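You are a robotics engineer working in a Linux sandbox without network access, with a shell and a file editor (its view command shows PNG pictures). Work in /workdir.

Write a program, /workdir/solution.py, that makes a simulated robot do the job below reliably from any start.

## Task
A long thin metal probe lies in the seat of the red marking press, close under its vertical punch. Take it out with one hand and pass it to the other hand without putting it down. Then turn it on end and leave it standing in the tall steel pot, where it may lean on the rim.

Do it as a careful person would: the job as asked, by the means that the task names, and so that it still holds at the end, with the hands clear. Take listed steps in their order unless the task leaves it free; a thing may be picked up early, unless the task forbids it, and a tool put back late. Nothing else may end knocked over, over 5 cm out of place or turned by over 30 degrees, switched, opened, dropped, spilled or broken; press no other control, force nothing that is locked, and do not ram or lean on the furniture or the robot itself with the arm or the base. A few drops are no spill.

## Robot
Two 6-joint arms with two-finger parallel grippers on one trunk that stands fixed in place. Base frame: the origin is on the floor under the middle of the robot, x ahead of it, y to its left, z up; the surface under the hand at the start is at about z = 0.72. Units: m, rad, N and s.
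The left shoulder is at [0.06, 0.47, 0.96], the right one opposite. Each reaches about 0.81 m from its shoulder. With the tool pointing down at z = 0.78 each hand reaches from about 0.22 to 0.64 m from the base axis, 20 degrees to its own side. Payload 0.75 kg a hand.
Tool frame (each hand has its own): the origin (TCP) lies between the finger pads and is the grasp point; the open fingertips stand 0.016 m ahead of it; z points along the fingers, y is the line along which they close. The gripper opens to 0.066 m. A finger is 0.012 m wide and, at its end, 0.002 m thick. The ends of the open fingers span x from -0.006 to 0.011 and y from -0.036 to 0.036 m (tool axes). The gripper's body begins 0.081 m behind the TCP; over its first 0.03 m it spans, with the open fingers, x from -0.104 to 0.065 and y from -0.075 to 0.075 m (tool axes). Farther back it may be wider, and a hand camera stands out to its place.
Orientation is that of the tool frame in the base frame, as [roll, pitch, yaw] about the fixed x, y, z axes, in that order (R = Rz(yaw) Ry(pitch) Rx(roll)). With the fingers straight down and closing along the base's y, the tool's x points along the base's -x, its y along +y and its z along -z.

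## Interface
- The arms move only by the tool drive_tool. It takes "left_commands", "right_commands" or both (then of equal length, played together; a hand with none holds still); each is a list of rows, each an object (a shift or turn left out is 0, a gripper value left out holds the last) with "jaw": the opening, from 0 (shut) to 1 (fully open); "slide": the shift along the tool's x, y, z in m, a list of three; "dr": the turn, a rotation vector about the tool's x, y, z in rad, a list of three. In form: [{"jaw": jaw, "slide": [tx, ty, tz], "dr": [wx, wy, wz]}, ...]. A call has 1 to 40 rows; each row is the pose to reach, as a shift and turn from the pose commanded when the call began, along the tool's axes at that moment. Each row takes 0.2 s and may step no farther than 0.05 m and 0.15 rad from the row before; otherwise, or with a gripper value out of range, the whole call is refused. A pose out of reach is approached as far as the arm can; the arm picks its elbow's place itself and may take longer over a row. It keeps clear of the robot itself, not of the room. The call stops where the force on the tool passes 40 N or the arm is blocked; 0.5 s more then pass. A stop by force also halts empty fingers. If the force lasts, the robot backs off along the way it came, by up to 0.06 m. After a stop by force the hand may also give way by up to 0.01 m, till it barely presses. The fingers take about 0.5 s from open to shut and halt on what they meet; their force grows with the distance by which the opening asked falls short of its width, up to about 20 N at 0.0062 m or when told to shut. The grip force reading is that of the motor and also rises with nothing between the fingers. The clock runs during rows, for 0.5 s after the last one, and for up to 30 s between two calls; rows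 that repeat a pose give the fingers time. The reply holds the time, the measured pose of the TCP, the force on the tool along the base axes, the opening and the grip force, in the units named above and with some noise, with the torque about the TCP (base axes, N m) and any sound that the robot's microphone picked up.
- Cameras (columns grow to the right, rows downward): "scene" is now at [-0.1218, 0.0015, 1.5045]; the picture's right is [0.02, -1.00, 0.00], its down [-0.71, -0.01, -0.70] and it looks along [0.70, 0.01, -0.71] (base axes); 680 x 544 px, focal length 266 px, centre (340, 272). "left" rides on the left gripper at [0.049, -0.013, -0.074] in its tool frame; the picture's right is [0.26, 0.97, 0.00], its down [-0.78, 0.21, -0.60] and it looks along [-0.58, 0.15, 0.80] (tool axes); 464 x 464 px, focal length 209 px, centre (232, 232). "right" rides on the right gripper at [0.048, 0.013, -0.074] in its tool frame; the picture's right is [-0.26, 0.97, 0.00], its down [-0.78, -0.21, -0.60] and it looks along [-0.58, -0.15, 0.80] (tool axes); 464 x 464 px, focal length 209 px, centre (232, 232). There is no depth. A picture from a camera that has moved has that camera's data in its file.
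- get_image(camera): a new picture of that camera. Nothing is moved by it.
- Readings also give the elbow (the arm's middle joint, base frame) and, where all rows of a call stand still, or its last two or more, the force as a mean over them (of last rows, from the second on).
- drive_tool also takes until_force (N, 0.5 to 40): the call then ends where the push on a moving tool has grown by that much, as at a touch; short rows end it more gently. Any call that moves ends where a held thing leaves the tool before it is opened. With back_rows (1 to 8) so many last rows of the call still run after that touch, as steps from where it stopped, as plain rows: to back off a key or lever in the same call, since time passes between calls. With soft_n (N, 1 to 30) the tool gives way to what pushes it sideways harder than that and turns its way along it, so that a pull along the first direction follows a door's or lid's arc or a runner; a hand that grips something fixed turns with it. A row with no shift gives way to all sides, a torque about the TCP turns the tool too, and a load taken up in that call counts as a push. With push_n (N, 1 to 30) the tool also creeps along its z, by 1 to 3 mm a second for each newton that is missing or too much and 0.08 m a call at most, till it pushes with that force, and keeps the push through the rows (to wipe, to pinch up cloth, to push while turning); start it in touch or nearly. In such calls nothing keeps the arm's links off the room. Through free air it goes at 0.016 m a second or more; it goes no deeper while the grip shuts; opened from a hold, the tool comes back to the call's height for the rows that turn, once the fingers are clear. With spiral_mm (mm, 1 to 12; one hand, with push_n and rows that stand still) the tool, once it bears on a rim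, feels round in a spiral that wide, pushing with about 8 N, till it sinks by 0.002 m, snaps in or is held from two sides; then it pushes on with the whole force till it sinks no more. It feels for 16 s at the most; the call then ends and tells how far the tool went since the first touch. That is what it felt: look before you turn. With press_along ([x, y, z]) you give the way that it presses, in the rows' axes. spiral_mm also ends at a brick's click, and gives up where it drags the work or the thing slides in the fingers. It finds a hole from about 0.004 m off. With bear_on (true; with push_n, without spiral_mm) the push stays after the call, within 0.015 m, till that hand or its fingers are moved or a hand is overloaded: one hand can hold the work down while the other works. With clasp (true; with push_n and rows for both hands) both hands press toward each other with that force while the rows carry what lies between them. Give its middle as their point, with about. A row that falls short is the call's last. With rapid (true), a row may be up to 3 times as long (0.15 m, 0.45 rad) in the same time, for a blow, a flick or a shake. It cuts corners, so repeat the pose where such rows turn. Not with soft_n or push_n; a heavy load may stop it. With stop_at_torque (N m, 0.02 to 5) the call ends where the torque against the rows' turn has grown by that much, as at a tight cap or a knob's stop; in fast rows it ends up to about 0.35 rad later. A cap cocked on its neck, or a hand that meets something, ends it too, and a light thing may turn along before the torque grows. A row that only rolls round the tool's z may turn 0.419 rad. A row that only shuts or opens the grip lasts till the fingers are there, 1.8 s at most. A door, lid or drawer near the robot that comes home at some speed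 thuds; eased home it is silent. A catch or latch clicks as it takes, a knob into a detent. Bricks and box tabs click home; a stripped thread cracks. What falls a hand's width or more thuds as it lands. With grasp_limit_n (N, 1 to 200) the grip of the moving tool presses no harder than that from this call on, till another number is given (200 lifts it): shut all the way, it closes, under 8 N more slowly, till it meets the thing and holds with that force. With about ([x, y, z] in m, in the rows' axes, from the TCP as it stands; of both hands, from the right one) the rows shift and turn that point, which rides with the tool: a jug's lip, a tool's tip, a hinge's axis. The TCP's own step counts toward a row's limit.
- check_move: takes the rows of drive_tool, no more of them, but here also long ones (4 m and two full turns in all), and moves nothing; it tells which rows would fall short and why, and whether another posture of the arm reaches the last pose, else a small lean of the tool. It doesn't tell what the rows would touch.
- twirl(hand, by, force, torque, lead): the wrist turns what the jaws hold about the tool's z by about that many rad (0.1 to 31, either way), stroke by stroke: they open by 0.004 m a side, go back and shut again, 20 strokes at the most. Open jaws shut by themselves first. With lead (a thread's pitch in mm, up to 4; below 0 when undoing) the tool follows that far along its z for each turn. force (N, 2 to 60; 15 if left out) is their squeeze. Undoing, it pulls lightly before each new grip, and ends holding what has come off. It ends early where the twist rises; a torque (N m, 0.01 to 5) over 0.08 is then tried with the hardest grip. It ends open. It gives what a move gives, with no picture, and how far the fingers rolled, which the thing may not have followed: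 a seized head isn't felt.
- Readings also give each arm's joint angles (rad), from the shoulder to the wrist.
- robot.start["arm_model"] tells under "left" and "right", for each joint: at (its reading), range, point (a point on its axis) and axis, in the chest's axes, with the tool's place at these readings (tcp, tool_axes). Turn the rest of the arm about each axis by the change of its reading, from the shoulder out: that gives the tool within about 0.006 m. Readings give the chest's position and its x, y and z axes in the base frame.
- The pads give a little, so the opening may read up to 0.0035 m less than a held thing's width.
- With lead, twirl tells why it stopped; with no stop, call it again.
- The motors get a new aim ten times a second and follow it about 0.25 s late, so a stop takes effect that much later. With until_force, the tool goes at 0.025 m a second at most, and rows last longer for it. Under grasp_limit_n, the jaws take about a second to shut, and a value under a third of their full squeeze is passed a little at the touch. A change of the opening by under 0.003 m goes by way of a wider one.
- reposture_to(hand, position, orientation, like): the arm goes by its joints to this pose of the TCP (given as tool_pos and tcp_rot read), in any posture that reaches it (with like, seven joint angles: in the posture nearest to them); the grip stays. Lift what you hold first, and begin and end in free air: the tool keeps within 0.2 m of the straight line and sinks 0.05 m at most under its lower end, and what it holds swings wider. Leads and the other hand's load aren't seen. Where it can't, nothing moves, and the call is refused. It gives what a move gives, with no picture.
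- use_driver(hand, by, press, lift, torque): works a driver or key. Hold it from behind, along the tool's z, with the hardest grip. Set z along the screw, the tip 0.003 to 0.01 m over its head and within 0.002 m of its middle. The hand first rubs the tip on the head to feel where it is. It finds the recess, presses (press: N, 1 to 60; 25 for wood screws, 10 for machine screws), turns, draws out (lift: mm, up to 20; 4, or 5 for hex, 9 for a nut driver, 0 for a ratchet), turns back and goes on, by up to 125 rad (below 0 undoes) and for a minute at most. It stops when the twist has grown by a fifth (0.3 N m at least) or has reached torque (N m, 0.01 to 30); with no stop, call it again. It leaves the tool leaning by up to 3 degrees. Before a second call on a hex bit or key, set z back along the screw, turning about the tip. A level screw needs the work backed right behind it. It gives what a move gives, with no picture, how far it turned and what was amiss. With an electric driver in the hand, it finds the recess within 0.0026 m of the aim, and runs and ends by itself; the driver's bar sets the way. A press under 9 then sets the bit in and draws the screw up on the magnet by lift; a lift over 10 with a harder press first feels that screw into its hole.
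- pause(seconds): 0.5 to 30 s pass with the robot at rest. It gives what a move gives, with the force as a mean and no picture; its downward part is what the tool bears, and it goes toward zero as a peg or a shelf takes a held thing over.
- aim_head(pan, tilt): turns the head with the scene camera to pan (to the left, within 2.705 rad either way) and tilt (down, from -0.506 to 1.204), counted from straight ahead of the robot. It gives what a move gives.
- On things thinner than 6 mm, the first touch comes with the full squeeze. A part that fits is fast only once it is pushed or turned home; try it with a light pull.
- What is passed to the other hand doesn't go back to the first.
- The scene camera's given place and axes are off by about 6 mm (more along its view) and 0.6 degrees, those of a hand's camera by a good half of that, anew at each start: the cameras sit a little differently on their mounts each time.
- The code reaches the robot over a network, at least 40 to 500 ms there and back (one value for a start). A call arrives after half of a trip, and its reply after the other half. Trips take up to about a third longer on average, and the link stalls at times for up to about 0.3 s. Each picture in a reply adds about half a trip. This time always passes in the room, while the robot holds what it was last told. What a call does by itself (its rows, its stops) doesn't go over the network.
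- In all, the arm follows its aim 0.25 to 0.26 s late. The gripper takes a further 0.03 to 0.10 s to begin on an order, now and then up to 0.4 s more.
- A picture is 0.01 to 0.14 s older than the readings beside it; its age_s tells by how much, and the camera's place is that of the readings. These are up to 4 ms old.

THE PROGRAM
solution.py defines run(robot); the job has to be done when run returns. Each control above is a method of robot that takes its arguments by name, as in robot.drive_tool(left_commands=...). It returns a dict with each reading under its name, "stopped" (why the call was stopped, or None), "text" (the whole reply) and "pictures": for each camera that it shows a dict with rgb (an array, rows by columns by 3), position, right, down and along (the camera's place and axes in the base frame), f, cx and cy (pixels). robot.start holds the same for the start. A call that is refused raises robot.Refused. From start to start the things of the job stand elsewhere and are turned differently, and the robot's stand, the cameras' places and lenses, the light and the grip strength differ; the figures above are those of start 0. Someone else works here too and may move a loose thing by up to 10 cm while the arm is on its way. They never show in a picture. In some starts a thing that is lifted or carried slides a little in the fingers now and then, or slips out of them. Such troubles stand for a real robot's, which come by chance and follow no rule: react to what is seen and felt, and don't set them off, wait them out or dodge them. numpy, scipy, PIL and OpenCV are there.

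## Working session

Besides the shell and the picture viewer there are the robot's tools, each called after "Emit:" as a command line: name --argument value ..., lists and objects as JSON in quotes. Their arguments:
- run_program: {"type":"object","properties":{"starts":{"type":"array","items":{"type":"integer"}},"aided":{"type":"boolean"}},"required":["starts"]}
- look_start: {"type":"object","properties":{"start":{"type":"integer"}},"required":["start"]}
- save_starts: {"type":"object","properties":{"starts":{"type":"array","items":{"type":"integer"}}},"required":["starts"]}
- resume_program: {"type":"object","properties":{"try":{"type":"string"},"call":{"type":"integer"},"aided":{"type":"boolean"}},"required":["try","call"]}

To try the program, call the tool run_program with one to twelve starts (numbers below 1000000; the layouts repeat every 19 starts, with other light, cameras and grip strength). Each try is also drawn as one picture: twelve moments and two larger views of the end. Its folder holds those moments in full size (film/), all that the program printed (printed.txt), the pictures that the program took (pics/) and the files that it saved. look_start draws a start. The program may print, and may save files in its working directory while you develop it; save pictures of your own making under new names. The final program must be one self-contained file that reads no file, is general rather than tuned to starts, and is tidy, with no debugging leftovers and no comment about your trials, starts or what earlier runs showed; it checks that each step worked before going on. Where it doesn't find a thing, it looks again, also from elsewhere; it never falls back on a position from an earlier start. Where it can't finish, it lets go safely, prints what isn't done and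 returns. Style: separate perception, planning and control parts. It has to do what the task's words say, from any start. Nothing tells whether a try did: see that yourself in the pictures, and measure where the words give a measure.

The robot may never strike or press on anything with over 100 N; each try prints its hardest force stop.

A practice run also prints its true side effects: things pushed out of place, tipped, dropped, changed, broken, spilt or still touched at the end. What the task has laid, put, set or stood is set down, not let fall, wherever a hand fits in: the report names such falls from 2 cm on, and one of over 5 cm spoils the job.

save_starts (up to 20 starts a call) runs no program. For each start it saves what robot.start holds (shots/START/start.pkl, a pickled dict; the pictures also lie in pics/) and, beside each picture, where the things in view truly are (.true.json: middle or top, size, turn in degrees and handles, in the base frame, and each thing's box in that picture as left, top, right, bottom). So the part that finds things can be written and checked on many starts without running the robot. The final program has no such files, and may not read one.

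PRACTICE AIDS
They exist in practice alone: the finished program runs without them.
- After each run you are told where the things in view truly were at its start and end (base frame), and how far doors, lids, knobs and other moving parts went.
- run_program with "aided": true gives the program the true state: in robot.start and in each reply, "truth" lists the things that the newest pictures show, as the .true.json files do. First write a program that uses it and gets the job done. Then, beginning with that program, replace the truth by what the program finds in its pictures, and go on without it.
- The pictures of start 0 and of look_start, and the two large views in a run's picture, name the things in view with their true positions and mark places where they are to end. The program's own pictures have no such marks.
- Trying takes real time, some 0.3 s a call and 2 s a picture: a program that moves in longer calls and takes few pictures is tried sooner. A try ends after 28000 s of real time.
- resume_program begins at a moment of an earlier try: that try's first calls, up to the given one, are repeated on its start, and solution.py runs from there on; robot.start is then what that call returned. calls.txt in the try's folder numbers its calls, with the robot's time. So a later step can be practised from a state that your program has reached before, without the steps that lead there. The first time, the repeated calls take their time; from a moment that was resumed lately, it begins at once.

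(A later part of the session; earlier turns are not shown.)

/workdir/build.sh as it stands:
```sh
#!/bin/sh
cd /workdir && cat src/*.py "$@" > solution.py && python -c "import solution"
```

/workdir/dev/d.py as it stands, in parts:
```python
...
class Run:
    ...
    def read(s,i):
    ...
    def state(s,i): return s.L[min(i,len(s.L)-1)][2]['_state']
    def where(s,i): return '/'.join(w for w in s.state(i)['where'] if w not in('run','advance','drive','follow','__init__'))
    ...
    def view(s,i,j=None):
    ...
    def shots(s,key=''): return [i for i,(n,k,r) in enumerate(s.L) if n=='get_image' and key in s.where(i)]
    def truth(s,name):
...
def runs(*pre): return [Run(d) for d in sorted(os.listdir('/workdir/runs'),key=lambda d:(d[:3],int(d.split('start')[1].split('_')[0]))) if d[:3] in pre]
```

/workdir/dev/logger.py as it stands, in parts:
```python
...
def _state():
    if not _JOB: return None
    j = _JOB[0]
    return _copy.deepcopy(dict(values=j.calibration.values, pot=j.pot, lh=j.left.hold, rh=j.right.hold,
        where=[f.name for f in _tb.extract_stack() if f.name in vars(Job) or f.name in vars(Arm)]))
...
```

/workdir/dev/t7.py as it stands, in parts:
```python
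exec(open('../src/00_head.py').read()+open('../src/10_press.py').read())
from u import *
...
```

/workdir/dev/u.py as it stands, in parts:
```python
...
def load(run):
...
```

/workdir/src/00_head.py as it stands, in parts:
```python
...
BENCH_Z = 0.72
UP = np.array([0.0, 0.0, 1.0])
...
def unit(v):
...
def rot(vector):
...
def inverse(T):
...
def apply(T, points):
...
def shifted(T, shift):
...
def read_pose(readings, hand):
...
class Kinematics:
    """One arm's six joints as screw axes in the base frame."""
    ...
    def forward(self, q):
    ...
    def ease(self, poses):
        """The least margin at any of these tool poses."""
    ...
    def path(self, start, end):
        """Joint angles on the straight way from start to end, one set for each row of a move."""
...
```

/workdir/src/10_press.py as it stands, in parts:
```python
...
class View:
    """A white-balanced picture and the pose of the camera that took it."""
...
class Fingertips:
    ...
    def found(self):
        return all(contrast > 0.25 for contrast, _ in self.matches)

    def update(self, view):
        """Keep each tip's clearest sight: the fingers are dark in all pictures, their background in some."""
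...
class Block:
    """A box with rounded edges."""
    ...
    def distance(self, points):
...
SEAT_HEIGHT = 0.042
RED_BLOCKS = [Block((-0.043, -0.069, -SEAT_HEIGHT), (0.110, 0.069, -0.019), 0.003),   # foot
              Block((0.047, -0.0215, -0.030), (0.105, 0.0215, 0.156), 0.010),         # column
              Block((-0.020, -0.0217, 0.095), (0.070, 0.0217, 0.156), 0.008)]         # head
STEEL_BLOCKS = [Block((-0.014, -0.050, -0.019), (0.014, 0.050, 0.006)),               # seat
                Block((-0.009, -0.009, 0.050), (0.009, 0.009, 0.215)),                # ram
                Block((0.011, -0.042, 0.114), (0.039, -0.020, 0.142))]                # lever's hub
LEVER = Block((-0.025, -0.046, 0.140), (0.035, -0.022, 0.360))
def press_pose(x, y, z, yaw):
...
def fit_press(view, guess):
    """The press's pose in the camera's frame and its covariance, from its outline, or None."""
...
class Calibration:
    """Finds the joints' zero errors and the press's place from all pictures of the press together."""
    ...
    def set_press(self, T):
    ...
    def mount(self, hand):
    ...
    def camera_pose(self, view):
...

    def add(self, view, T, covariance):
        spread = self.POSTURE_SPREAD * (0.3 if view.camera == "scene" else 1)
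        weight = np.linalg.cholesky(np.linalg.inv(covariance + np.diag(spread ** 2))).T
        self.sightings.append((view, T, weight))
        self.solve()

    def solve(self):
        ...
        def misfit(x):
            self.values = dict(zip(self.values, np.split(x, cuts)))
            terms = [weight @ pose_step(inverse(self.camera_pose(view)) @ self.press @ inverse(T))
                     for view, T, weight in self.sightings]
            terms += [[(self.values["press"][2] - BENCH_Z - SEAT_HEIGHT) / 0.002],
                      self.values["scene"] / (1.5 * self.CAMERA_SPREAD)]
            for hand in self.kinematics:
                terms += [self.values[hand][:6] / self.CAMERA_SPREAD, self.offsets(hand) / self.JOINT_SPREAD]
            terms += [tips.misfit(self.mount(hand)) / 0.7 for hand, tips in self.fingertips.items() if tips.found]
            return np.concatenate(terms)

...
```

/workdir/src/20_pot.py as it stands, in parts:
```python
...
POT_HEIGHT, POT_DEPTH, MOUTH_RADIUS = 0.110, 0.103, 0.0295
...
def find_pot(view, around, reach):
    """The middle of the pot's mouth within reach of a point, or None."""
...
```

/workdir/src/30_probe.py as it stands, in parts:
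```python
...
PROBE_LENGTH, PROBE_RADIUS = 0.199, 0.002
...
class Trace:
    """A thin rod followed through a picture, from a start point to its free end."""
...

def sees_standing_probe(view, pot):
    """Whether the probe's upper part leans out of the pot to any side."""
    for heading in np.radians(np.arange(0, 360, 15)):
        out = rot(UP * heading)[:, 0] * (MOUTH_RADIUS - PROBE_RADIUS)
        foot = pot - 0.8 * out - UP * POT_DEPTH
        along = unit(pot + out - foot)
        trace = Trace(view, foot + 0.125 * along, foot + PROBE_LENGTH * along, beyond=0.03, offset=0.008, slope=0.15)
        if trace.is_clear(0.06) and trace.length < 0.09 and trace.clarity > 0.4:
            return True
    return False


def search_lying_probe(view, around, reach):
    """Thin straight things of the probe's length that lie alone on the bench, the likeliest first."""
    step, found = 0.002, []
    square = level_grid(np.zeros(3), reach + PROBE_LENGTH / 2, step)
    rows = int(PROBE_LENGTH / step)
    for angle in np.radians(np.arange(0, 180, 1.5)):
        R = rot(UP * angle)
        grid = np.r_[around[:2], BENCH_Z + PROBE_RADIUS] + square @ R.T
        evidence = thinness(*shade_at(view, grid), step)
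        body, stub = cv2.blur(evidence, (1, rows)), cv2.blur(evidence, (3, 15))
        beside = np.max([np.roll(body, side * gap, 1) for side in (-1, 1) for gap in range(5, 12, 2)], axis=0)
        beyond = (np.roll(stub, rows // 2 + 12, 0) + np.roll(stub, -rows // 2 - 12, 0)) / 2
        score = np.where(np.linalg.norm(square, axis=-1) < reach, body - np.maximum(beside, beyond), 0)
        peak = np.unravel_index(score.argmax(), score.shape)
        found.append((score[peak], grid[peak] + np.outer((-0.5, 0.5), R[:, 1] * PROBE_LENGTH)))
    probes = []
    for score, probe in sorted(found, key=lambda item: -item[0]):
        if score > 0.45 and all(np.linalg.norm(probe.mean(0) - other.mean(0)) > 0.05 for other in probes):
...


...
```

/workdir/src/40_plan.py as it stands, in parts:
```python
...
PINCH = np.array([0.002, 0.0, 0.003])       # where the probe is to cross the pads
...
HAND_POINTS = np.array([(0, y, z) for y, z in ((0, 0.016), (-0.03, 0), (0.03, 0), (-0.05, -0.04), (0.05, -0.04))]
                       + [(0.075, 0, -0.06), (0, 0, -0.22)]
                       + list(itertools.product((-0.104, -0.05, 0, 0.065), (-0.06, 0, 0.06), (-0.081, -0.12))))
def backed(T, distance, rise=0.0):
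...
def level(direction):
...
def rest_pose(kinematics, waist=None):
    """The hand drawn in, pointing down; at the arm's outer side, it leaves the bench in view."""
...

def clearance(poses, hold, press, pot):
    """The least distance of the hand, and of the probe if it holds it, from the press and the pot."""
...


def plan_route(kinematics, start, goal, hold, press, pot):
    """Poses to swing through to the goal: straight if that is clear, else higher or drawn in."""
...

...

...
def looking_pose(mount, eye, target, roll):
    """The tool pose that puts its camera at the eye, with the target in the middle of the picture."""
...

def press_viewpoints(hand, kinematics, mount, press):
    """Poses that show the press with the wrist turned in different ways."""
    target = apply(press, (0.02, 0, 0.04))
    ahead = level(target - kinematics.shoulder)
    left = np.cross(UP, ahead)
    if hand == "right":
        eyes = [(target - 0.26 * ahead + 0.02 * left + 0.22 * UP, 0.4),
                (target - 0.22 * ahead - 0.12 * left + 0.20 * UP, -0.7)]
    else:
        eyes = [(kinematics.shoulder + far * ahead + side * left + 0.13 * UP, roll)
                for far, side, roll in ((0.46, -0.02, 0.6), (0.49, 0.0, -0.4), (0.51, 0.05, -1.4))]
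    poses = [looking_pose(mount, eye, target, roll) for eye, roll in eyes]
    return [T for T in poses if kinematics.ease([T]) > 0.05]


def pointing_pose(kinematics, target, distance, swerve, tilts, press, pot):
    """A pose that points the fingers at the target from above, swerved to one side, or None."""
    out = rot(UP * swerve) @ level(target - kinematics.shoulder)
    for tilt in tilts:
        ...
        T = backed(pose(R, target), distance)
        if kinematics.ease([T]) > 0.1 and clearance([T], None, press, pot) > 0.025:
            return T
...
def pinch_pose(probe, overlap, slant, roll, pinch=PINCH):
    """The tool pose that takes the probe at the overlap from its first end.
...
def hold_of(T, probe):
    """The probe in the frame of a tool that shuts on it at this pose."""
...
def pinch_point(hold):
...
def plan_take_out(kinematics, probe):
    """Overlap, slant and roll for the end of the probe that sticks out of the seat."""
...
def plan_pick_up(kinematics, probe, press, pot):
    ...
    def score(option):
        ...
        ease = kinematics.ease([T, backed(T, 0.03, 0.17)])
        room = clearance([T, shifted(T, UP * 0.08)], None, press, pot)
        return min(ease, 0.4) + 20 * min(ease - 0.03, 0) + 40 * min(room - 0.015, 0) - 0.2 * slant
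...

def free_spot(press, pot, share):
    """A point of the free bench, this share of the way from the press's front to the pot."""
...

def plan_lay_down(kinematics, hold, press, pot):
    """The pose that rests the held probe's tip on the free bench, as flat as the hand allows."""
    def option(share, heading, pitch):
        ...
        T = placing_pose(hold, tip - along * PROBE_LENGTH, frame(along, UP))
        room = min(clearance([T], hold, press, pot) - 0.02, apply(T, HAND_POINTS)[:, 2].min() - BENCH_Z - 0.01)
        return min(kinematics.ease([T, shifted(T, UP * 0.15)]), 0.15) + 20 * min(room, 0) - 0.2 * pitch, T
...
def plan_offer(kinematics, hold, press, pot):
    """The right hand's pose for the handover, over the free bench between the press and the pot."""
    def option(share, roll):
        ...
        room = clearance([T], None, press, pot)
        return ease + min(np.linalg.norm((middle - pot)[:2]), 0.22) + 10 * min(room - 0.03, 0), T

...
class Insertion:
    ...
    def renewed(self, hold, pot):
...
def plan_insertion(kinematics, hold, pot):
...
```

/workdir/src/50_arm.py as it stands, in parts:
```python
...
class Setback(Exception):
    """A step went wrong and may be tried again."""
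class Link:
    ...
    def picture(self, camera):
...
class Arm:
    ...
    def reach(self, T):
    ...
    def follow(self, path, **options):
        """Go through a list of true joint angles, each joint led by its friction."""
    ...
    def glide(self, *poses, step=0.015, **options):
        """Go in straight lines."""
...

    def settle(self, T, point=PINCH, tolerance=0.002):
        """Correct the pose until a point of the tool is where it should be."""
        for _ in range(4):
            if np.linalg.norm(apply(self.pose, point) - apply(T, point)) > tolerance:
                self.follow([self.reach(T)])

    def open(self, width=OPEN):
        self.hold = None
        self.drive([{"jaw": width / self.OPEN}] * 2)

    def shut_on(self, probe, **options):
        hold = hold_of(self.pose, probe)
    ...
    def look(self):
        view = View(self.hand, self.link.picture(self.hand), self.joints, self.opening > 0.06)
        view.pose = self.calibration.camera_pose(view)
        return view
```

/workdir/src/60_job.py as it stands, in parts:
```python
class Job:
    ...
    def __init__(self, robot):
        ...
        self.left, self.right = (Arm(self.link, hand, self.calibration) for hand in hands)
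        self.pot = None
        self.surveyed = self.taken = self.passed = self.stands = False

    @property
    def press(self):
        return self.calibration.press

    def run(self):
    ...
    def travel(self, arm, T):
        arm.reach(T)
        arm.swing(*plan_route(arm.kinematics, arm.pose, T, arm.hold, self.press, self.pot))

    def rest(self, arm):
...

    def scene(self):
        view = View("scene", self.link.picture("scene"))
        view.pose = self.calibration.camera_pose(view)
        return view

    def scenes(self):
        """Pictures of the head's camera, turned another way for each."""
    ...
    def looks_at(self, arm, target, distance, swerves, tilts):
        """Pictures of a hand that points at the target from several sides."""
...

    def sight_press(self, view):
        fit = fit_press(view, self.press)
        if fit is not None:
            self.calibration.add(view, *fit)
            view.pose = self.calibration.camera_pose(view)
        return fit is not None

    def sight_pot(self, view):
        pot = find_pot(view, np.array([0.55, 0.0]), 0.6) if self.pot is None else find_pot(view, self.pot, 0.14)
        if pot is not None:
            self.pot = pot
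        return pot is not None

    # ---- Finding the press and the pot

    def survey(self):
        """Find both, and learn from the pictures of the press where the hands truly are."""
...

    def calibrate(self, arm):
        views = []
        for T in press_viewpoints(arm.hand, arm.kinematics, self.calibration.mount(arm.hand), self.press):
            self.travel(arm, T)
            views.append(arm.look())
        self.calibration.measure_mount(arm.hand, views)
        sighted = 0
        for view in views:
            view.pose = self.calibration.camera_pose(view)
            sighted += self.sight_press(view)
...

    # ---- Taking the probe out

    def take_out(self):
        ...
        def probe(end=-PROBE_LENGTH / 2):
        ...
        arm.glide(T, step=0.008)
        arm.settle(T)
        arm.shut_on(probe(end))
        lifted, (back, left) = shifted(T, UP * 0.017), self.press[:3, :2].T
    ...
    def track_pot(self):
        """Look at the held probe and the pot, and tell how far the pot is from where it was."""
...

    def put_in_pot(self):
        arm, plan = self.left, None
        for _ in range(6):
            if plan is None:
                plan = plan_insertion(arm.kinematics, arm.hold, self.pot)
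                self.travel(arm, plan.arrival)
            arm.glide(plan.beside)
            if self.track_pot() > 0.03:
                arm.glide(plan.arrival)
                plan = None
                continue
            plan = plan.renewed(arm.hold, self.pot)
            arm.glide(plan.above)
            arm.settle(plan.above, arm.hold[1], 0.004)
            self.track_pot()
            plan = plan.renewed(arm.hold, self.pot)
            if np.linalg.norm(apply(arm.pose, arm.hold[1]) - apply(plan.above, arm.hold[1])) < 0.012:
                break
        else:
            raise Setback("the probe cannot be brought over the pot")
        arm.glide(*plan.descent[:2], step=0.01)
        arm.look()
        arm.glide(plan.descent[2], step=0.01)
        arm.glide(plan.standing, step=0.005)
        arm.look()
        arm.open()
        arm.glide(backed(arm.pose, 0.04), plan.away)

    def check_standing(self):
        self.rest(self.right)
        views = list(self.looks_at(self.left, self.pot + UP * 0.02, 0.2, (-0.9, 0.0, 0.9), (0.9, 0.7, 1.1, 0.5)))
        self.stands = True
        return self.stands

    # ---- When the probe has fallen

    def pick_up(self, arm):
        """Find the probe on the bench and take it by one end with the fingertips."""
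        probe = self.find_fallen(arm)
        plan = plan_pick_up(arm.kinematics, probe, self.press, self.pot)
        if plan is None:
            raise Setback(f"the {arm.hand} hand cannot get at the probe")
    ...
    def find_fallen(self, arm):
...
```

View /workdir/dev/v.png

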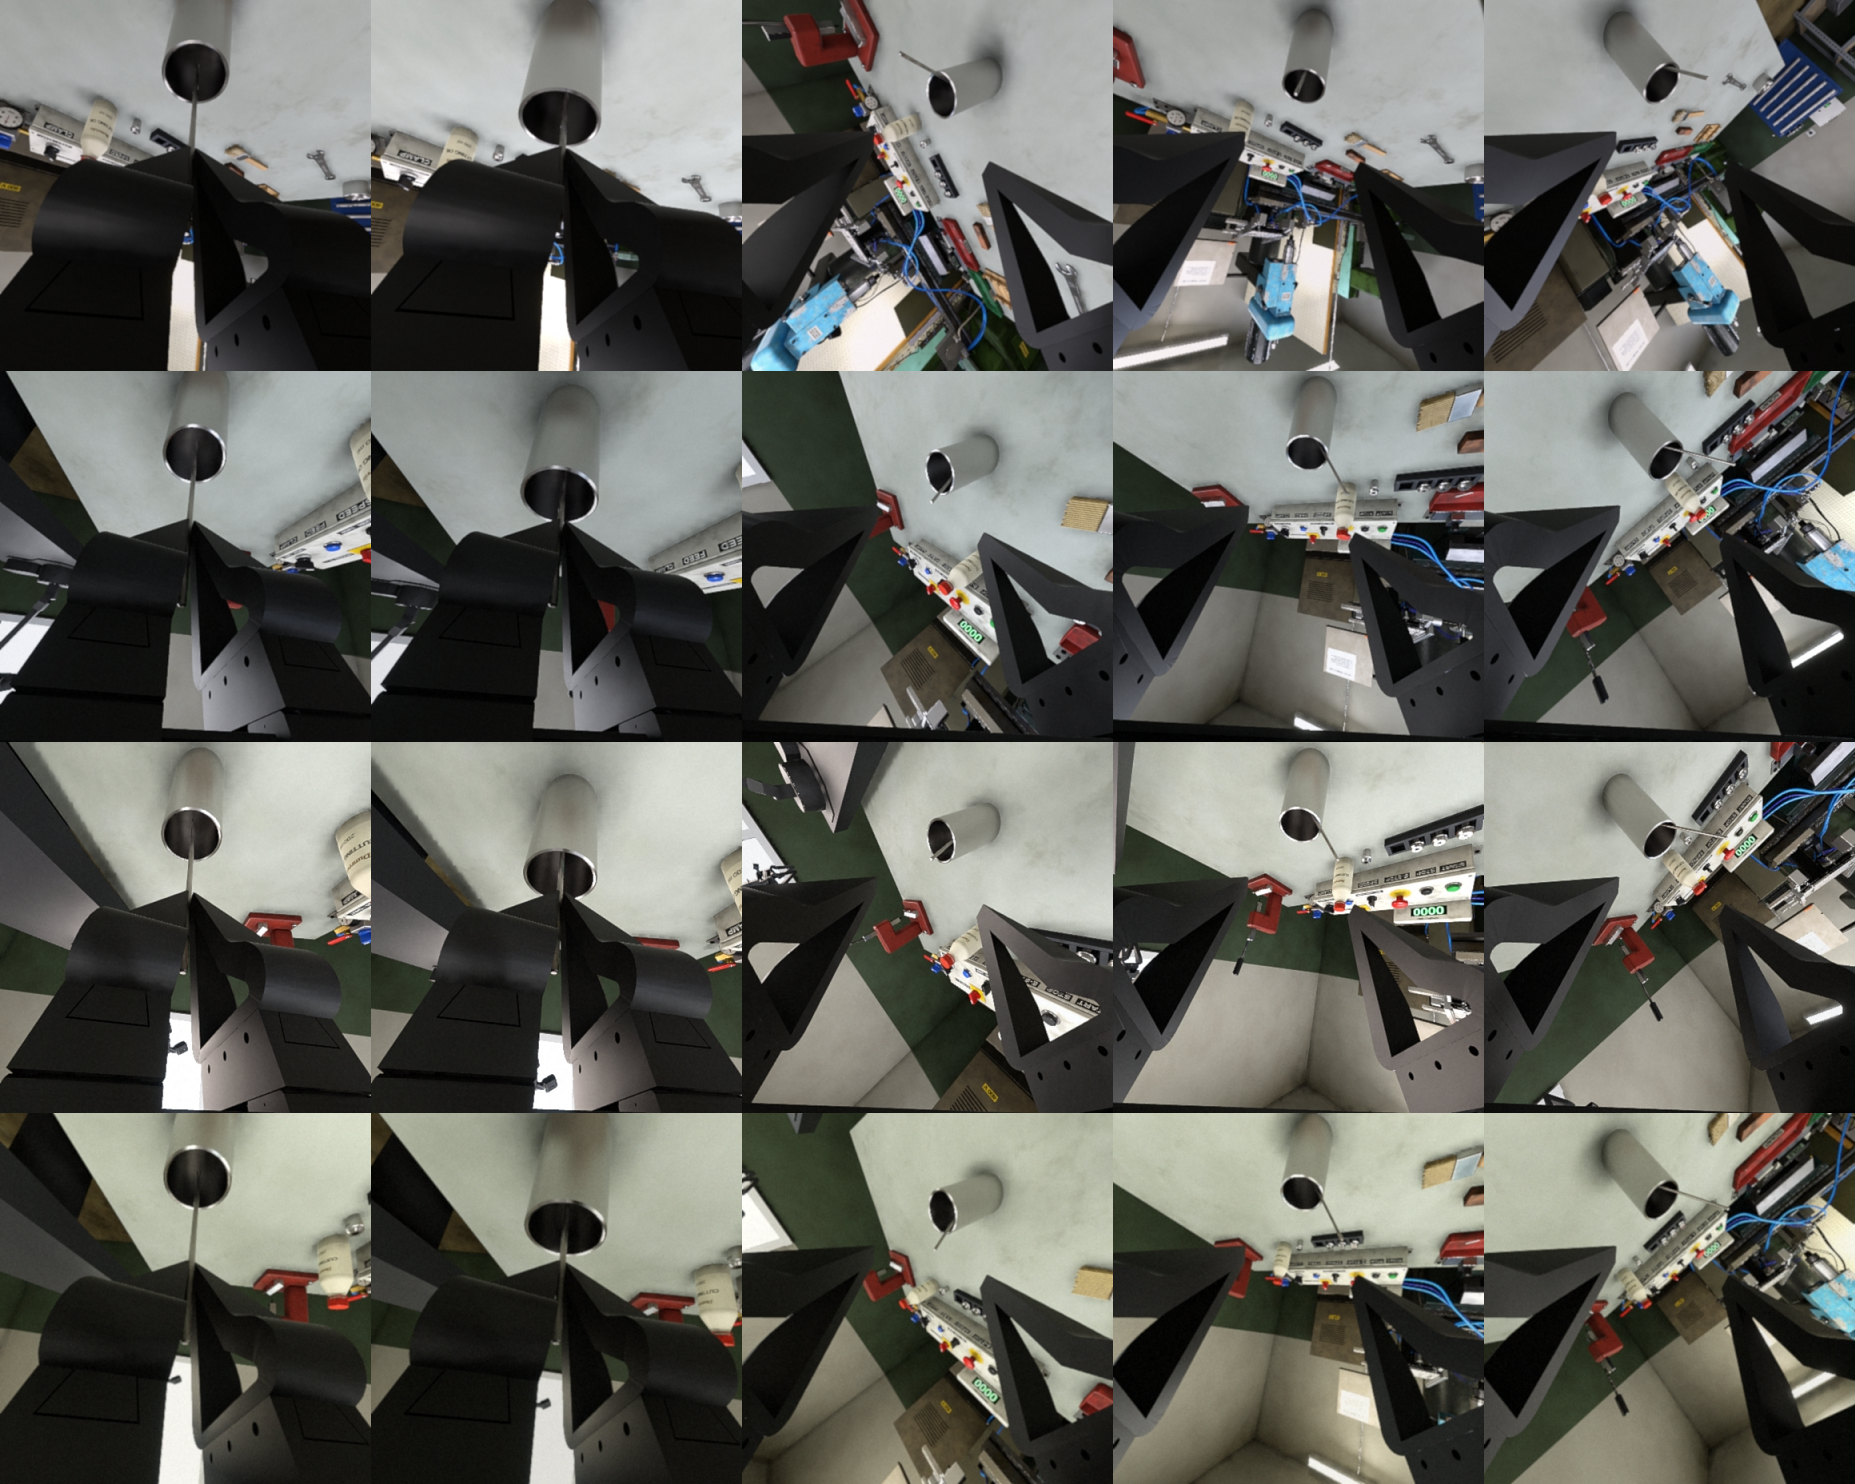

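```bash
cd /workdir && python - <<'E'
f='src/30_probe.py'
s=open(f).read()
a=s.index("def sees_standing_probe"); b=s.index("def search_lying_probe")
s=s[:a]+'''def standing_evidence(view, pot):
    """For each heading, how clearly a probe is seen to lean out of the pot that way."""
    evidence = []
    for heading in np.radians(np.arange(0, 360, 8)):
        out = rot(UP * heading)[:, 0] * (MOUTH_RADIUS - PROBE_RADIUS)
        along = unit(1.9 * out + UP * POT_DEPTH)
        start, end = pot + out + 0.015 * along, pot + out + 0.075 * along
        trace = Trace(view, start, end, beyond=0.0, offset=0.002, slope=0.07)
        evidence.append(max(trace.clarity, 0) * min(trace.length / 0.05, 1))
    return np.array(evidence)


'''+s[b:]
open(f,'w').write(s)
E
cd dev && cat > t28.py <<'E'
from d import *
for R in runs(*sys.argv[1:]):
    S=R.shots('check_standing'); 
    if not S: continue
    t=R.truth('metal probe')[-1][1]; p=R.truth('steel pot')[-1][1]; d=np.array(t['centre'])-p['centre']; hd=np.degrees(np.arctan2(d[1],d[0]))%360
    H=np.arange(0,360,8); far=np.abs((H-hd+180)%360-180)>45; near=np.abs((H-hd+180)%360-180)<15; E=[]; out=[]
    for i in S:
        v=R.view(i); pot=find_pot(v,R.state(i)['pot'],0.05)
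        out.append('-' if pot is None else str(((pot-p['centre'])[:2]*1e3).round().astype(int)))
        E.append(standing_evidence(v,R.state(i)['pot'] if pot is None else pot))
    E=np.array(E); sec=np.sort(E,0)[-2]
    D=[i for i in R.shots() if R.where(i)=='put_in_pot/look']; dd=[]
    for i in D:
        pot=find_pot(R.view(i),R.state(i)['pot'],0.05); dd.append('-' if pot is None else str(((pot-R.state(i)['pot'])[:2]*1e3).round().astype(int)))
    print(R.name,f'{hd:.0f}',*out,'true',E[:,near].max(1).round(2),'false',E[:,far].max(1).round(2),f'2nd {sec[near].max():.2f} {sec[far].max():.2f} mean {E.mean(0)[near].max():.2f} {E.mean(0)[far].max():.2f}',*dd)
E
python t28.py 008
```

```text
008_start3 162 [ 4 10] [ 2 11] [ 3 10] true [0.61 0.67 0.72] false [ 0.31 -0.    0.51] 2nd 0.67 0.30 mean 0.65 0.21 [-1  0] [0 0]
008_start6 171 [ 8 -7] [ 5 -2] [7 0] true [0.79 0.8  0.75] false [0.26 0.07 0.47] 2nd 0.74 0.26 mean 0.76 0.23 [1 0] [2 0]
008_start8 84 [ 1 -8] [-4 -2] [-5 -1] true [0.68 0.72 0.08] false [0.38 0.32 0.51] 2nd 0.68 0.17 mean 0.49 0.23 [0 1] [0 1]
008_start10 84 [-4  5] [-3  3] [-4 -1] true [0.58 0.64 0.05] false [0.34 0.35 0.46] 2nd 0.58 0.12 mean 0.41 0.19 [0 0] [0 0]
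008_start11 87 [2 1] [3 1] [ 8 -2] true [0.55 0.81 0.21] false [0.14 0.33 0.73] 2nd 0.55 0.20 mean 0.52 0.29 [ 0 -1] [ 0 -1]
008_start12 81 [2 3] [ 2 -1] [-3 -1] true [0.54 0.79 0.18] false [0.13 0.27 0.41] 2nd 0.54 0.13 mean 0.50 0.17 [0 0] [ 0 -1]
008_start13 75 [-2  2] [-2  2] [-1  0] true [0.49 0.81 0.62] false [0.35 0.21 0.73] 2nd 0.62 0.20 mean 0.63 0.27 [0 0] [0 0]
008_start14 75 [-8  1] [-8 -1] [-13  -4] true [0.8  0.88 0.52] false [0.24 0.35 0.86] 2nd 0.80 0.24 mean 0.70 0.35 [0 0] [1 0]
008_start16 69 [-4  5] [-4  3] [-5  1] true [0.65 0.58 0.48] false [0.39 0.39 0.48] 2nd 0.58 0.18 mean 0.55 0.22 [ 0 -1] [ 0 -2]
008_start17 87 [-4  0] [-5  3] [-1  3] true [0.81 0.88 0.71] false [0.08 0.26 0.85] 2nd 0.81 0.13 mean 0.77 0.31 [0 0] [1 0]
008_start18 72 [ 0 -5] [-3 -2] [-8  0] true [0.68 0.84 0.59] false [0.43 0.72 0.72] 2nd 0.68 0.21 mean 0.64 0.26 [0 0] [0 1]
008_start19 90 [-6  9] [-7  8] [-10   7] true [0.62 0.61 0.04] false [0.23 0.44 0.39] 2nd 0.61 0.15 mean 0.41 0.15 [-1  0] [-1 -1]
```

```bash
cd /workdir/dev && cat > t29.py <<'E'
from d import *
def desc(h):
    a=unit(h[1]-h[0]); p=pinch_point(h)
    return f'[ov {np.linalg.norm(p-h[0])*1e3:.0f} sl {np.degrees(np.arctan2(a[0],a[2])):.0f} y {np.degrees(np.arcsin(a[1])):.0f} off {((p-PINCH)@np.cross((0,1,0),a))*1e3:.0f},{p[1]*1e3:.0f}]'
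for R in runs(*sys.argv[1:]):
    out=[R.name[4:]]
    for key,h in ('rh','right'),('lh','left'):
        last=None; w=[]
        for i in range(1,len(R.L)):
            x=R.state(i)[key]
            if x is not None: w.append(R.read(i-1)[h+'_grip_width']); ff=R.read(i-1)[h+'_finger_force']
            if x is not None and (last is None or np.abs(x-last).max()>1e-6): out.append(h[0]+desc(x) if last is None or key=='rh' else f'{np.degrees(np.arctan2(*unit(x[1]-x[0])[[0,2]])):.0f}'); last=x
        if w: out.append(f'w {min(w)*1e3:.1f}-{max(w)*1e3:.1f} f {ff}')
    S=[i for i in R.shots('put_in_pot')]
    if S and 'metal probe' in R.view(S[-1]).truth: out.append(f"z {R.view(S[-1]).truth['metal probe']['centre'][2]:.3f}")
    print(*out)
E
python t29.py 008; python - <<'E'
import sys; sys.path.insert(0,'/workdir/dev')
from d import *
R=Run('008_start14'); print(R.truth('metal probe')[-3]); print(R.L[40][2]['text'][:600])
E
```

```text
start3 r[ov 19 sl 45 y 0 off 1,0] r[ov 15 sl 46 y 0 off 6,-2] w 2.4-2.4 f 32.7 l[ov 35 sl 17 y 0 off 1,0] 17 14 17 w 2.4-2.6 f 32.8 z 0.824
start6 r[ov 19 sl 45 y 0 off 0,0] r[ov 19 sl 46 y 0 off 2,-2] w 2.5-2.5 f 33.3 l[ov 35 sl 17 y 0 off -1,0] 17 17 17 w 2.5-2.5 f 32.6 z 0.824
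start8 r[ov 18 sl 50 y 0 off 1,0] r[ov 20 sl 45 y 1 off 0,-1] w 2.5-2.5 f 24.7 l[ov 35 sl 17 y 0 off -1,0] 15 14 15 w 2.5-2.5 f 25.2 z 0.825
start10 r[ov 17 sl 45 y 0 off -1,0] r[ov 20 sl 46 y -0 off -2,1] w 2.6-2.6 f 27.2 l[ov 34 sl 17 y 0 off -1,0] 17 17 17 w 2.6-2.6 f 26.7 z 0.824
start11 r[ov 18 sl 55 y -0 off -0,0] r[ov 25 sl 51 y 0 off -1,2] w 2.6-2.6 f 30.2 l[ov 35 sl 17 y 0 off -2,0] 16 16 13 w 2.4-2.6 f 30.7 z 0.827
start12 r[ov 19 sl 45 y 0 off 1,0] r[ov 25 sl 45 y 3 off -4,-5] w 2.6-2.6 f 24.7 l[ov 35 sl 17 y 0 off -1,0] 16 12 19 12 15 12 w 2.6-2.6 f 24.0 z 0.824
start13 r[ov 7 sl 50 y 0 off -1,0] r[ov 11 sl 52 y 3 off -0,-2] w 2.6-2.6 f 33.2 l[ov 36 sl 17 y 0 off 1,0] 18 17 20 w 2.6-2.6 f 32.5 z 0.824
start14 r[ov 17 sl 50 y 0 off 1,0] r[ov 23 sl 47 y -0 off -4,2] w 2.6-2.6 f 33.1 l[ov 36 sl 17 y 0 off 1,0] 17 17 w 2.6-2.6 f 32.8 z 0.826
start16 r[ov 18 sl 55 y 0 off 1,0] r[ov 21 sl 56 y 0 off -2,2] w 2.3-2.3 f 32.7 l[ov 34 sl 17 y 0 off -0,0] 17 13 w 2.3-2.7 f 33.4 z 0.824
start17 r[ov 17 sl 45 y 0 off 1,0] r[ov 17 sl 43 y 1 off 5,1] w 2.5-2.5 f 32.6 l[ov 36 sl 17 y 0 off -1,0] 16 16 17 w 2.5-2.5 f 33.4 z 0.824
start18 r[ov 20 sl 45 y 0 off -1,0] r[ov 18 sl 45 y 1 off 0,4] w 2.5-2.5 f 32.8 l[ov 34 sl 17 y 0 off 1,0] 17 12 14 w 2.5-2.5 f 33.4 z 0.824
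start19 r[ov 18 sl 45 y 0 off -0,0] r[ov 20 sl 45 y -0 off -3,2] w 2.5-2.5 f 33.1 l[ov 35 sl 17 y 0 off 0,0] 17 17 17 w 2.5-2.5 f 33.4 z 0.825
(63, {'name': 'metal probe', 'centre': [0.421, 0.114, 0.815], 'size': [0.199, 0.004, 0.004], 'yaw': -104.0, 'tilt': 117, 'foot_top_z': [0.727, 0.904]})
time: 76.8
left_tool_pos: [0.4065, 0.0644, 0.9497]
left_tcp_rot: [2.315, -1.173, -0.779]
left_force: [11.8, -7.6, -1.5]
left_mean force: [12.35, -8.16, -3.35]
left_moment: [0.01, 0.01, 0.16]
left_grip_width: 0.0026
left_finger_force: 32.8
left_joint angles: [0.534, 0.483, 0.0, 1.799, 1.665, 1.054, 1.196]
left_elbow: [0.2249, 0.3722, 1.198]
right_tool_pos: [0.4121, -0.082, 0.9726]
right_tcp_rot: [-2.845, -0.675, 1.393]
right_force: [-6.7, -4.9, -0.5]
right_mean force: [-6.98, -4.51, 0.05]
right_moment: [0.06, -0.16, -0.05]
right_grip_width: 0.0026
right_finger_force: 33.5
right_joint angles: [0
```

```bash
cd /workdir && python - <<'E'
def sub(f,a,b,n=1):
    s=open(f).read(); assert s.count(a)>=1,(f,a); open(f,'w').write(s.replace(a,b) if n==0 else s.replace(a,b,n))
def cut(f,a,b,new):
    s=open(f).read(); i=s.index(a); j=s.index(b,i); open(f,'w').write(s[:i]+new+s[j:])
sub('src/10_press.py','contrast > 0.25 for','contrast > 0.15 for')

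f='src/30_probe.py'
cut(f,'def standing_evidence','def search_lying_probe','''def leaning_headings(view, pot):
    """The headings (degrees) toward which something like the probe is seen to lean out of the pot."""
    def is_seen(heading):
        out = rot(UP * np.radians(heading))[:, 0] * (MOUTH_RADIUS - PROBE_RADIUS)
        along = unit(1.9 * out + UP * POT_DEPTH)
        trace = Trace(view, pot + out + 0.015 * along, pot + out + 0.075 * along, beyond=0, offset=0.002, slope=0.07)
        return trace.clarity * np.clip(trace.length / 0.05, 0, 1) > 0.42

    return set(filter(is_seen, range(0, 360, 8)))


''')

f='src/40_plan.py'
cut(f,'def clearance(','def plan_route','''class Bench:
    """The things on the bench that the hands must keep clear of."""

    def __init__(self, calibration):
        self.calibration, self.pot = calibration, None
        self.pot_in_use = False     # whether the probe may stick out of it

    @property
    def press(self):
        return self.calibration.press

    def free_spot(self, share):
        """A point of the free bench, this share of the way from the press's front to the pot."""
        front = apply(self.press, (-0.26, 0.04, 0))
        return np.r_[(front + share * (self.pot - front))[:2], BENCH_Z]

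    def clearance(self, poses, hold=None):
        """The least distance of the hand, and of the probe if it holds it, from the press and the pot."""
        shape = HAND_POINTS if hold is None else np.vstack([HAND_POINTS, np.linspace(*hold, 8)])
        points = np.vstack([apply(T, shape) for T in poses])
        width, top = (0.075, 0.08) if self.pot_in_use else (0.033, 0.0)
        pot = Block((-width, -width, -POT_HEIGHT), (width, width, top))
        near_press = apply(inverse(self.press), points)
        return min([block.distance(near_press).min() for block in RED_BLOCKS + STEEL_BLOCKS + [LEVER]]
                   + [pot.distance(points - self.pot).min()])


''')
cut(f,'def free_spot(press','def plan_lay_down','')
s=open(f).read()
for a,b in [('clearance(poses, hold, press, pot)','bench.clearance(poses, hold)'),('clearance([T], None, press, pot)','bench.clearance([T])'),
  ('clearance([T, shifted(T, UP * 0.08)], None, press, pot)','bench.clearance([T, shifted(T, UP * 0.08)])'),('clearance([T], hold, press, pot)','bench.clearance([T], hold)'),
  ('free_spot(press, pot, share)','bench.free_spot(share)'),('press, pot):','bench):'),('(middle - pot)[:2]','(middle - bench.pot)[:2]')]:
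    assert a in s,a; s=s.replace(a,b)
open(f,'w').write(s)
cut(f,'def press_viewpoints','def pointing_pose','''def press_viewpoints(hand, kinematics, mount, press):
    """Poses that show the press with the wrist turned in different ways, and the fingers against the bench."""
    target = apply(press, (0.02, 0, 0.04))
    ahead = level(target - kinematics.shoulder)
    left = np.cross(UP, ahead)
    if hand == "right":
        front = apply(press, (-0.12, 0.06, -SEAT_HEIGHT))
        looks = [(front - 0.12 * ahead + 0.33 * UP, front, 0.0),
                 (target - 0.26 * ahead + 0.02 * left + 0.22 * UP, target, 0.4),
                 (target - 0.22 * ahead - 0.12 * left + 0.20 * UP, target, -0.7)]
    else:
        looks = [(kinematics.shoulder + far * ahead + side * left + 0.13 * UP, target, roll)
                 for far, side, roll in ((0.46, -0.02, 0.6), (0.49, 0.0, -0.4), (0.51, 0.05, -1.4))]
    poses = [looking_pose(mount, *look) for look in looks]
    return [T for T in poses if kinematics.ease([T]) > 0.05]


''')

f='src/50_arm.py'
cut(f,'    def settle(','    def open(','''    def settle(self, T, point=PINCH, tolerance=0.002):
        """Correct the pose until a point of the tool is in place, and tell how far off it stays."""
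        def error():
            return apply(self.pose, point) - apply(T, point)

        for _ in range(3):
            if np.linalg.norm(error()) > tolerance:
                self.follow([self.reach(T)])
        return error()

''')
sub(f,'''        view = View(self.hand, self.link.picture(self.hand), self.joints, self.opening > 0.06)
        view.pose = self.calibration.camera_pose(view)
        return view
''','''        fingers_open = self.opening > self.OPEN - 0.001
        view = View(self.hand, self.link.picture(self.hand), self.joints, fingers_open)
        if fingers_open:
            self.calibration.fingertips[self.hand].update(view)
        return self.calibration.placed(view)
''')
sub('src/10_press.py','''    def add(self, view, T, covariance):''','''    def placed(self, view):
        view.pose = self.camera_pose(view)
        return view

    def add(self, view, T, covariance):''')

f='src/60_job.py'
sub(f,'''        self.pot = None
        self.surveyed = self.taken = self.passed = self.stands = False

    @property
    def press(self):
        return self.calibration.press
''','''        self.bench = Bench(self.calibration)
        self.surveyed = self.taken = self.passed = self.stands = False
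''')
s=open(f).read()
s=s.replace('self.press, self.pot)','self.bench)').replace('self.press','self.bench.press').replace('self.pot','self.bench.pot')
open(f,'w').write(s)
cut(f,'    def scene(self)','    def scenes','''    def scene(self):
        return self.calibration.placed(View("scene", self.link.picture("scene")))

''')
cut(f,'    def sight_press','    # ---- Finding the press','''    def sight_press(self, view):
        fit = fit_press(self.calibration.placed(view), self.bench.press)
        if fit is not None:
            self.calibration.add(view, *fit)
            self.calibration.placed(view)
        return fit is not None

    def sight_pot(self, view):
        """Tell whether the picture shows the pot. The head's coarser sight counts only for large moves."""
        known = self.bench.pot
        pot = find_pot(view, np.array([0.55, 0.0]), 0.6) if known is None else find_pot(view, known, 0.14)
        if pot is not None and (known is None or view.camera == "left" or np.linalg.norm(pot - known) > 0.02):
            self.bench.pot = pot
        return pot is not None

''')
cut(f,'    def calibrate(','    # ---- Taking the probe out','''    def calibrate(self, arm):
        sighted = False
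        for T in press_viewpoints(arm.hand, arm.kinematics, self.calibration.mount(arm.hand), self.bench.press):
            self.travel(arm, T)
            sighted |= self.sight_press(arm.look())
        if arm is self.right and not sighted:
            raise Setback("the right hand does not see the press")

''')
sub(f,'''        arm.settle(T)
        arm.shut_on(probe(end))''','''        if arm.settle(T) @ T[:3, 2] < -0.0015:      # held up by the press
            arm.glide(backed(arm.pose, 0.004))
        arm.shut_on(probe(end))''')
cut(f,'    def put_in_pot','    # ---- When the probe has fallen','''    def put_in_pot(self):
        arm, bench = self.left, self.bench
        plan = self.bring_over_pot()
        aimed_at = bench.pot
        arm.glide(*plan.descent[:2], step=0.01)
        if not self.sight_pot(arm.look()):
            self.sight_pot(self.scene())
        if np.linalg.norm(bench.pot - aimed_at) > 0.015:
            raise Setback("the pot has moved")
        bench.pot_in_use = True
        arm.glide(plan.descent[2], step=0.01)
        arm.glide(plan.standing, step=0.005)
        arm.open()
        arm.glide(backed(arm.pose, 0.04), plan.away)

    def bring_over_pot(self):
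        """Turn the probe on end with its foot over the pot's mouth; tells the plan that follows."""
        arm, bench, plan = self.left, self.bench, None
        bench.pot_in_use = False
        for _ in range(6):
            if plan is None:
                plan = plan_insertion(arm.kinematics, arm.hold, bench.pot)
                self.travel(arm, plan.arrival)
            arm.glide(plan.beside)
            if self.track_pot() > 0.03:
                arm.glide(plan.arrival)
                plan = None
                continue
            plan = plan.renewed(arm.hold, bench.pot)
            arm.glide(plan.above)
            arm.settle(plan.above, arm.hold[1], 0.004)
            self.track_pot()
            plan = plan.renewed(arm.hold, bench.pot)
            if np.linalg.norm(apply(arm.pose, arm.hold[1]) - apply(plan.above, arm.hold[1])) < 0.012:
                return plan
        raise Setback("the probe cannot be brought over the pot")

    def check_standing(self):
        """Whether two pictures from different sides agree that the probe leans out of the pot."""
        bench, headings = self.bench, set()
        bench.pot_in_use = True
        self.rest(self.right)
        for view in self.looks_at(self.left, bench.pot + UP * 0.02, 0.21, (-0.9, 0, 0.9, 0.45, -0.45), (0.8, 0.6, 0.4)):
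            seen = leaning_headings(view, bench.pot) if self.sight_pot(view) else set()
            self.stands = bool(headings & seen)
            if self.stands:
                break
            headings |= seen
        return self.stands

''')
sub(f,'''        probe = self.find_fallen(arm)
''','''        probe = self.find_fallen(arm)
        self.bench.pot_in_use = False
''')
sub('dev/logger.py','pot=j.pot','pot=j.bench.pot')
E
./build.sh dev/logger.py && cd dev && cat > t16.py <<'E'
from d import *
# offline check of the plans on all layouts
for k in range(19):
    st=pickle.load(open(f'/workdir/shots/{k}/start.pkl','rb')); tr={t['name']:t for t in json.load(open(f'/workdir/shots/{k}/pics/000_scene.true.json'))['things']}
    for c in ('left','right'): tr.update({t['name']:t for t in json.load(open(f'/workdir/shots/{k}/pics/000_{c}.true.json'))['things']})
    K={h:Kinematics(st,h) for h in('left','right')}; M={h:inverse(read_pose(st,h))@View(h,st['pictures'][h]).pose for h in K}
    W=press_pose(*tr['metal probe']['centre'],np.radians(tr['metal probe']['yaw']+90)); pot=np.array(tr['steel pot']['centre'])+UP*0.055
    C=Calibration(K,M); C.set_press(W); B=Bench(C); B.pot=pot
    out=[]; cur={}
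    def go(h,T,hold=None):
        r=plan_route(K[h],cur[h],T,hold,B); qs=[K[h].solve(x) for x in [cur[h]]+r]; P=[K[h].forward(q) for a,b in zip(qs,qs[1:]) for q in K[h].path(a,b)]
        sh=HAND_POINTS if hold is None else np.vstack([HAND_POINTS,hold])
        out.append(f'{h[0]}{len(r)}/{B.clearance(P,hold)*100:.0f}/{min(apply(x,sh)[:,2].min() for x in P)*100:.0f}'); cur[h]=T
    for h in K: cur[h]=rest_pose(K[h])
    for T in press_viewpoints('right',K['right'],M['right'],W): go('right',T)
    pr=apply(W,[[0,-.0995,0],[0,.0995,0]]); g=plan_take_out(K['right'],pr); T=pinch_pose(pr,*g); go('right',backed(T,.1,.08)); hold=hold_of(T,pr)
    cur['right']=shifted(T,-0.14*W[:3,0]-0.015*W[:3,1]+0.157*UP); out.append('|')
    O=plan_offer(K,hold,B); go('right',O,hold); D=plan_lay_down(K['right'],hold,B); out.append(f'lay{apply(D,hold).mean(0)[2]:.3f}/{K["right"].ease([D]):.2f}')
    pr=apply(O,hold)[::-1]; cur['left']=pinch_pose(pr,.035,.3,-.3); hold=hold_of(cur['left'],pr); D=plan_lay_down(K['left'],hold,B); out.append(f'lay{apply(D,hold).mean(0)[2]:.3f}/{K["left"].ease([D]):.2f}')
    I=plan_insertion(K['left'],hold,pot); cur['left']=I.away; B.pot_in_use=True; out.append('|')
    for sw in (-.9,0,.9,.45,-.45):
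        T=pointing_pose(K['left'],pot+UP*.02,.21,sw,(0.8,0.6,0.4),B)
        if T is None: out.append('None')
        else: go('left',T)
    go('left',rest_pose(K['left']))
    print(k,*out)
E
python t16.py
```

```text
0 r3/8/95 r2/6/95 r1/4/93 r1/3/89 | r1/7/90 lay0.734/0.46 lay0.767/0.29 | l1/6/97 l1/7/97 l1/8/97 l1/9/98 l1/6/93 l1/11/99
1 r1/5/95 r1/5/94 r1/4/93 r3/3/90 | r1/4/91 lay0.734/0.30 lay0.767/0.17 | l2/5/96 l1/6/97 l1/8/97 l1/10/98 l1/7/92 l1/9/99
2 r1/3/95 r1/3/94 r1/4/93 r1/4/88 | r1/9/89 lay0.734/0.34 lay0.767/0.27 | l1/6/97 l1/7/96 l1/7/96 l1/10/98 l1/6/93 l1/10/99
3 r1/6/95 r1/5/93 r1/6/89 | r1/4/91 lay0.751/0.30 lay0.767/0.31 | l1/5/96 l1/6/97 l1/7/97 l1/9/98 l1/6/95 l1/10/99
4 r1/5/95 r1/5/94 r1/5/93 r2/3/90 | r2/5/91 lay0.734/0.45 lay0.767/0.19 | l1/6/97 l1/7/96 l1/7/96 l1/9/98 l1/6/92 l1/10/99
5 r1/5/95 r1/5/94 r1/4/93 r3/3/90 | r1/3/91 lay0.734/0.30 lay0.767/0.30 | l2/5/96 l1/6/97 l1/8/97 l1/9/98 l1/7/92 l1/9/99
6 r1/6/95 r1/5/93 r1/6/89 | r1/4/91 lay0.751/0.31 lay0.767/0.31 | l1/5/96 l1/6/97 l1/7/97 l1/9/98 l1/6/95 l1/10/99
7 r1/4/95 r1/4/94 r1/4/93 r3/3/90 | r1/4/91 lay0.734/0.43 lay0.767/0.20 | l1/6/97 l1/7/97 l1/7/97 l1/9/98 l1/6/92 l1/10/99
8 r1/3/95 r1/3/94 r1/4/93 r1/4/88 | r1/9/89 lay0.734/0.35 lay0.767/0.27 | l1/6/97 l1/6/96 l1/7/96 l1/9/98 l1/6/93 l1/9/99
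9 r1/5/95 r1/4/94 r1/4/93 r3/3/90 | r1/8/90 lay0.734/0.20 lay0.767/0.32 | l1/6/97 l1/7/96 l1/7/96 l1/9/98 l1/6/92 l1/10/99
10 r3/8/95 r2/6/95 r1/4/93 r1/3/89 | r1/7/90 lay0.734/0.46 lay0.767/0.24 | l1/6/97 l1/6/96 l1/7/96 l1/9/98 l1/7/93 l1/9/99
11 r1/5/95 r1/4/94 r1/4/93 r3/3/90 | r1/7/91 lay0.734/0.18 lay0.767/0.27 | l1/6/97 l1/7/97 l1/7/97 l1/9/98 l1/6/93 l1/10/99
12 r1/3/95 r1/4/94 r1/4/93 r2/5/90 | r1/4/91 lay0.734/0.43 lay0.767/0.17 | l1/6/97 l1/8/97 l1/7/97 l1/9/98 l1/6/93 l1/11/99
13 r1/3/95 r1/3/94 r1/4/93 r1/4/88 | r1/9/89 lay0.734/0.36 lay0.767/0.29 | l1/6/97 l1/6/96 l1/7/96 l1/10/98 l1/6/93 l1/10/99
14 r1/3/95 r1/3/94 r1/4/93 r1/4/88 | r1/10/89 lay0.734/0.33 lay0.767/0.25 | l1/6/97 l1/7/97 l1/7/97 l1/9/98 l1/6/93 l1/11/99
15 r3/8/95 r2/6/95 r1/4/93 r1/3/89 | r1/8/90 lay0.734/0.50 lay0.767/0.16 | l1/6/97 l1/7/96 l1/7/96 l1/9/98 l1/6/92 l1/10/99
16 r1/5/95 r1/4/94 r1/4/93 r3/3/90 | r1/7/90 lay0.734/0.18 lay0.767/0.28 | l1/6/97 l1/7/97 l1/8/97 l1/9/98 l1/6/93 l1/10/99
17 r1/3/95 r1/3/94 r1/4/93 r1/4/88 | r1/9/89 lay0.734/0.35 lay0.767/0.29 | l1/6/97 l1/7/96 l1/7/96 l1/9/98 l1/6/93 l1/10/99
18 r3/8/95 r2/6/95 r1/4/93 r1/3/89 | r1/8/90 lay0.734/0.49 lay0.767/0.20 | l1/6/97 l1/6/96 l1/7/96 l1/10/98 l1/6/92 l1/10/99
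```

```bash
cd /workdir && sed -i 's/front = apply(press, (-0.12, 0.06, -SEAT_HEIGHT))/front = apply(press, (-0.13, 0.08, -SEAT_HEIGHT))/; s/looks = \[(front - 0.12 \* ahead + 0.33 \* UP, front, 0.0),/looks = [(front - 0.20 * ahead + 0.32 * UP, front, 0.0),/' src/40_plan.py && ./build.sh dev/logger.py && cd dev && python t16.py | cut -d'|' -f1 | paste - - -
```

```text
0 r1/9/95 r1/6/94 r1/4/93 r1/3/89 	1 r1/13/95 r1/7/94 r1/4/93 r3/3/90 	2 r1/11/95 r1/6/94 r1/4/93 r1/4/88 
3 r3/10/95 r2/6/95 r1/5/93 r1/6/89 	4 r1/12/95 r1/7/94 r1/5/93 r2/3/90 	5 r1/13/95 r1/7/94 r1/4/93 r3/3/90 
6 r3/10/95 r2/6/95 r1/5/93 r1/6/89 	7 r1/12/95 r1/7/94 r1/4/93 r3/3/90 	8 r1/11/95 r1/6/94 r1/4/93 r1/4/88 
9 r1/13/95 r1/7/94 r1/4/93 r3/3/90 	10 r1/9/95 r1/6/94 r1/4/93 r1/3/89 	11 r1/13/95 r1/7/94 r1/4/93 r3/3/90 
12 r1/11/95 r1/6/94 r1/4/93 r2/5/90 	13 r1/11/95 r1/6/94 r1/4/93 r1/4/88 	14 r1/11/95 r1/6/94 r1/4/93 r1/4/88 
15 r1/9/95 r1/6/94 r1/4/93 r1/3/89 	16 r1/13/95 r1/7/94 r1/4/93 r3/3/90 	17 r1/11/95 r1/6/94 r1/4/93 r1/4/88 
18 r1/9/95 r1/6/94 r1/4/93 r1/3/89 		
```

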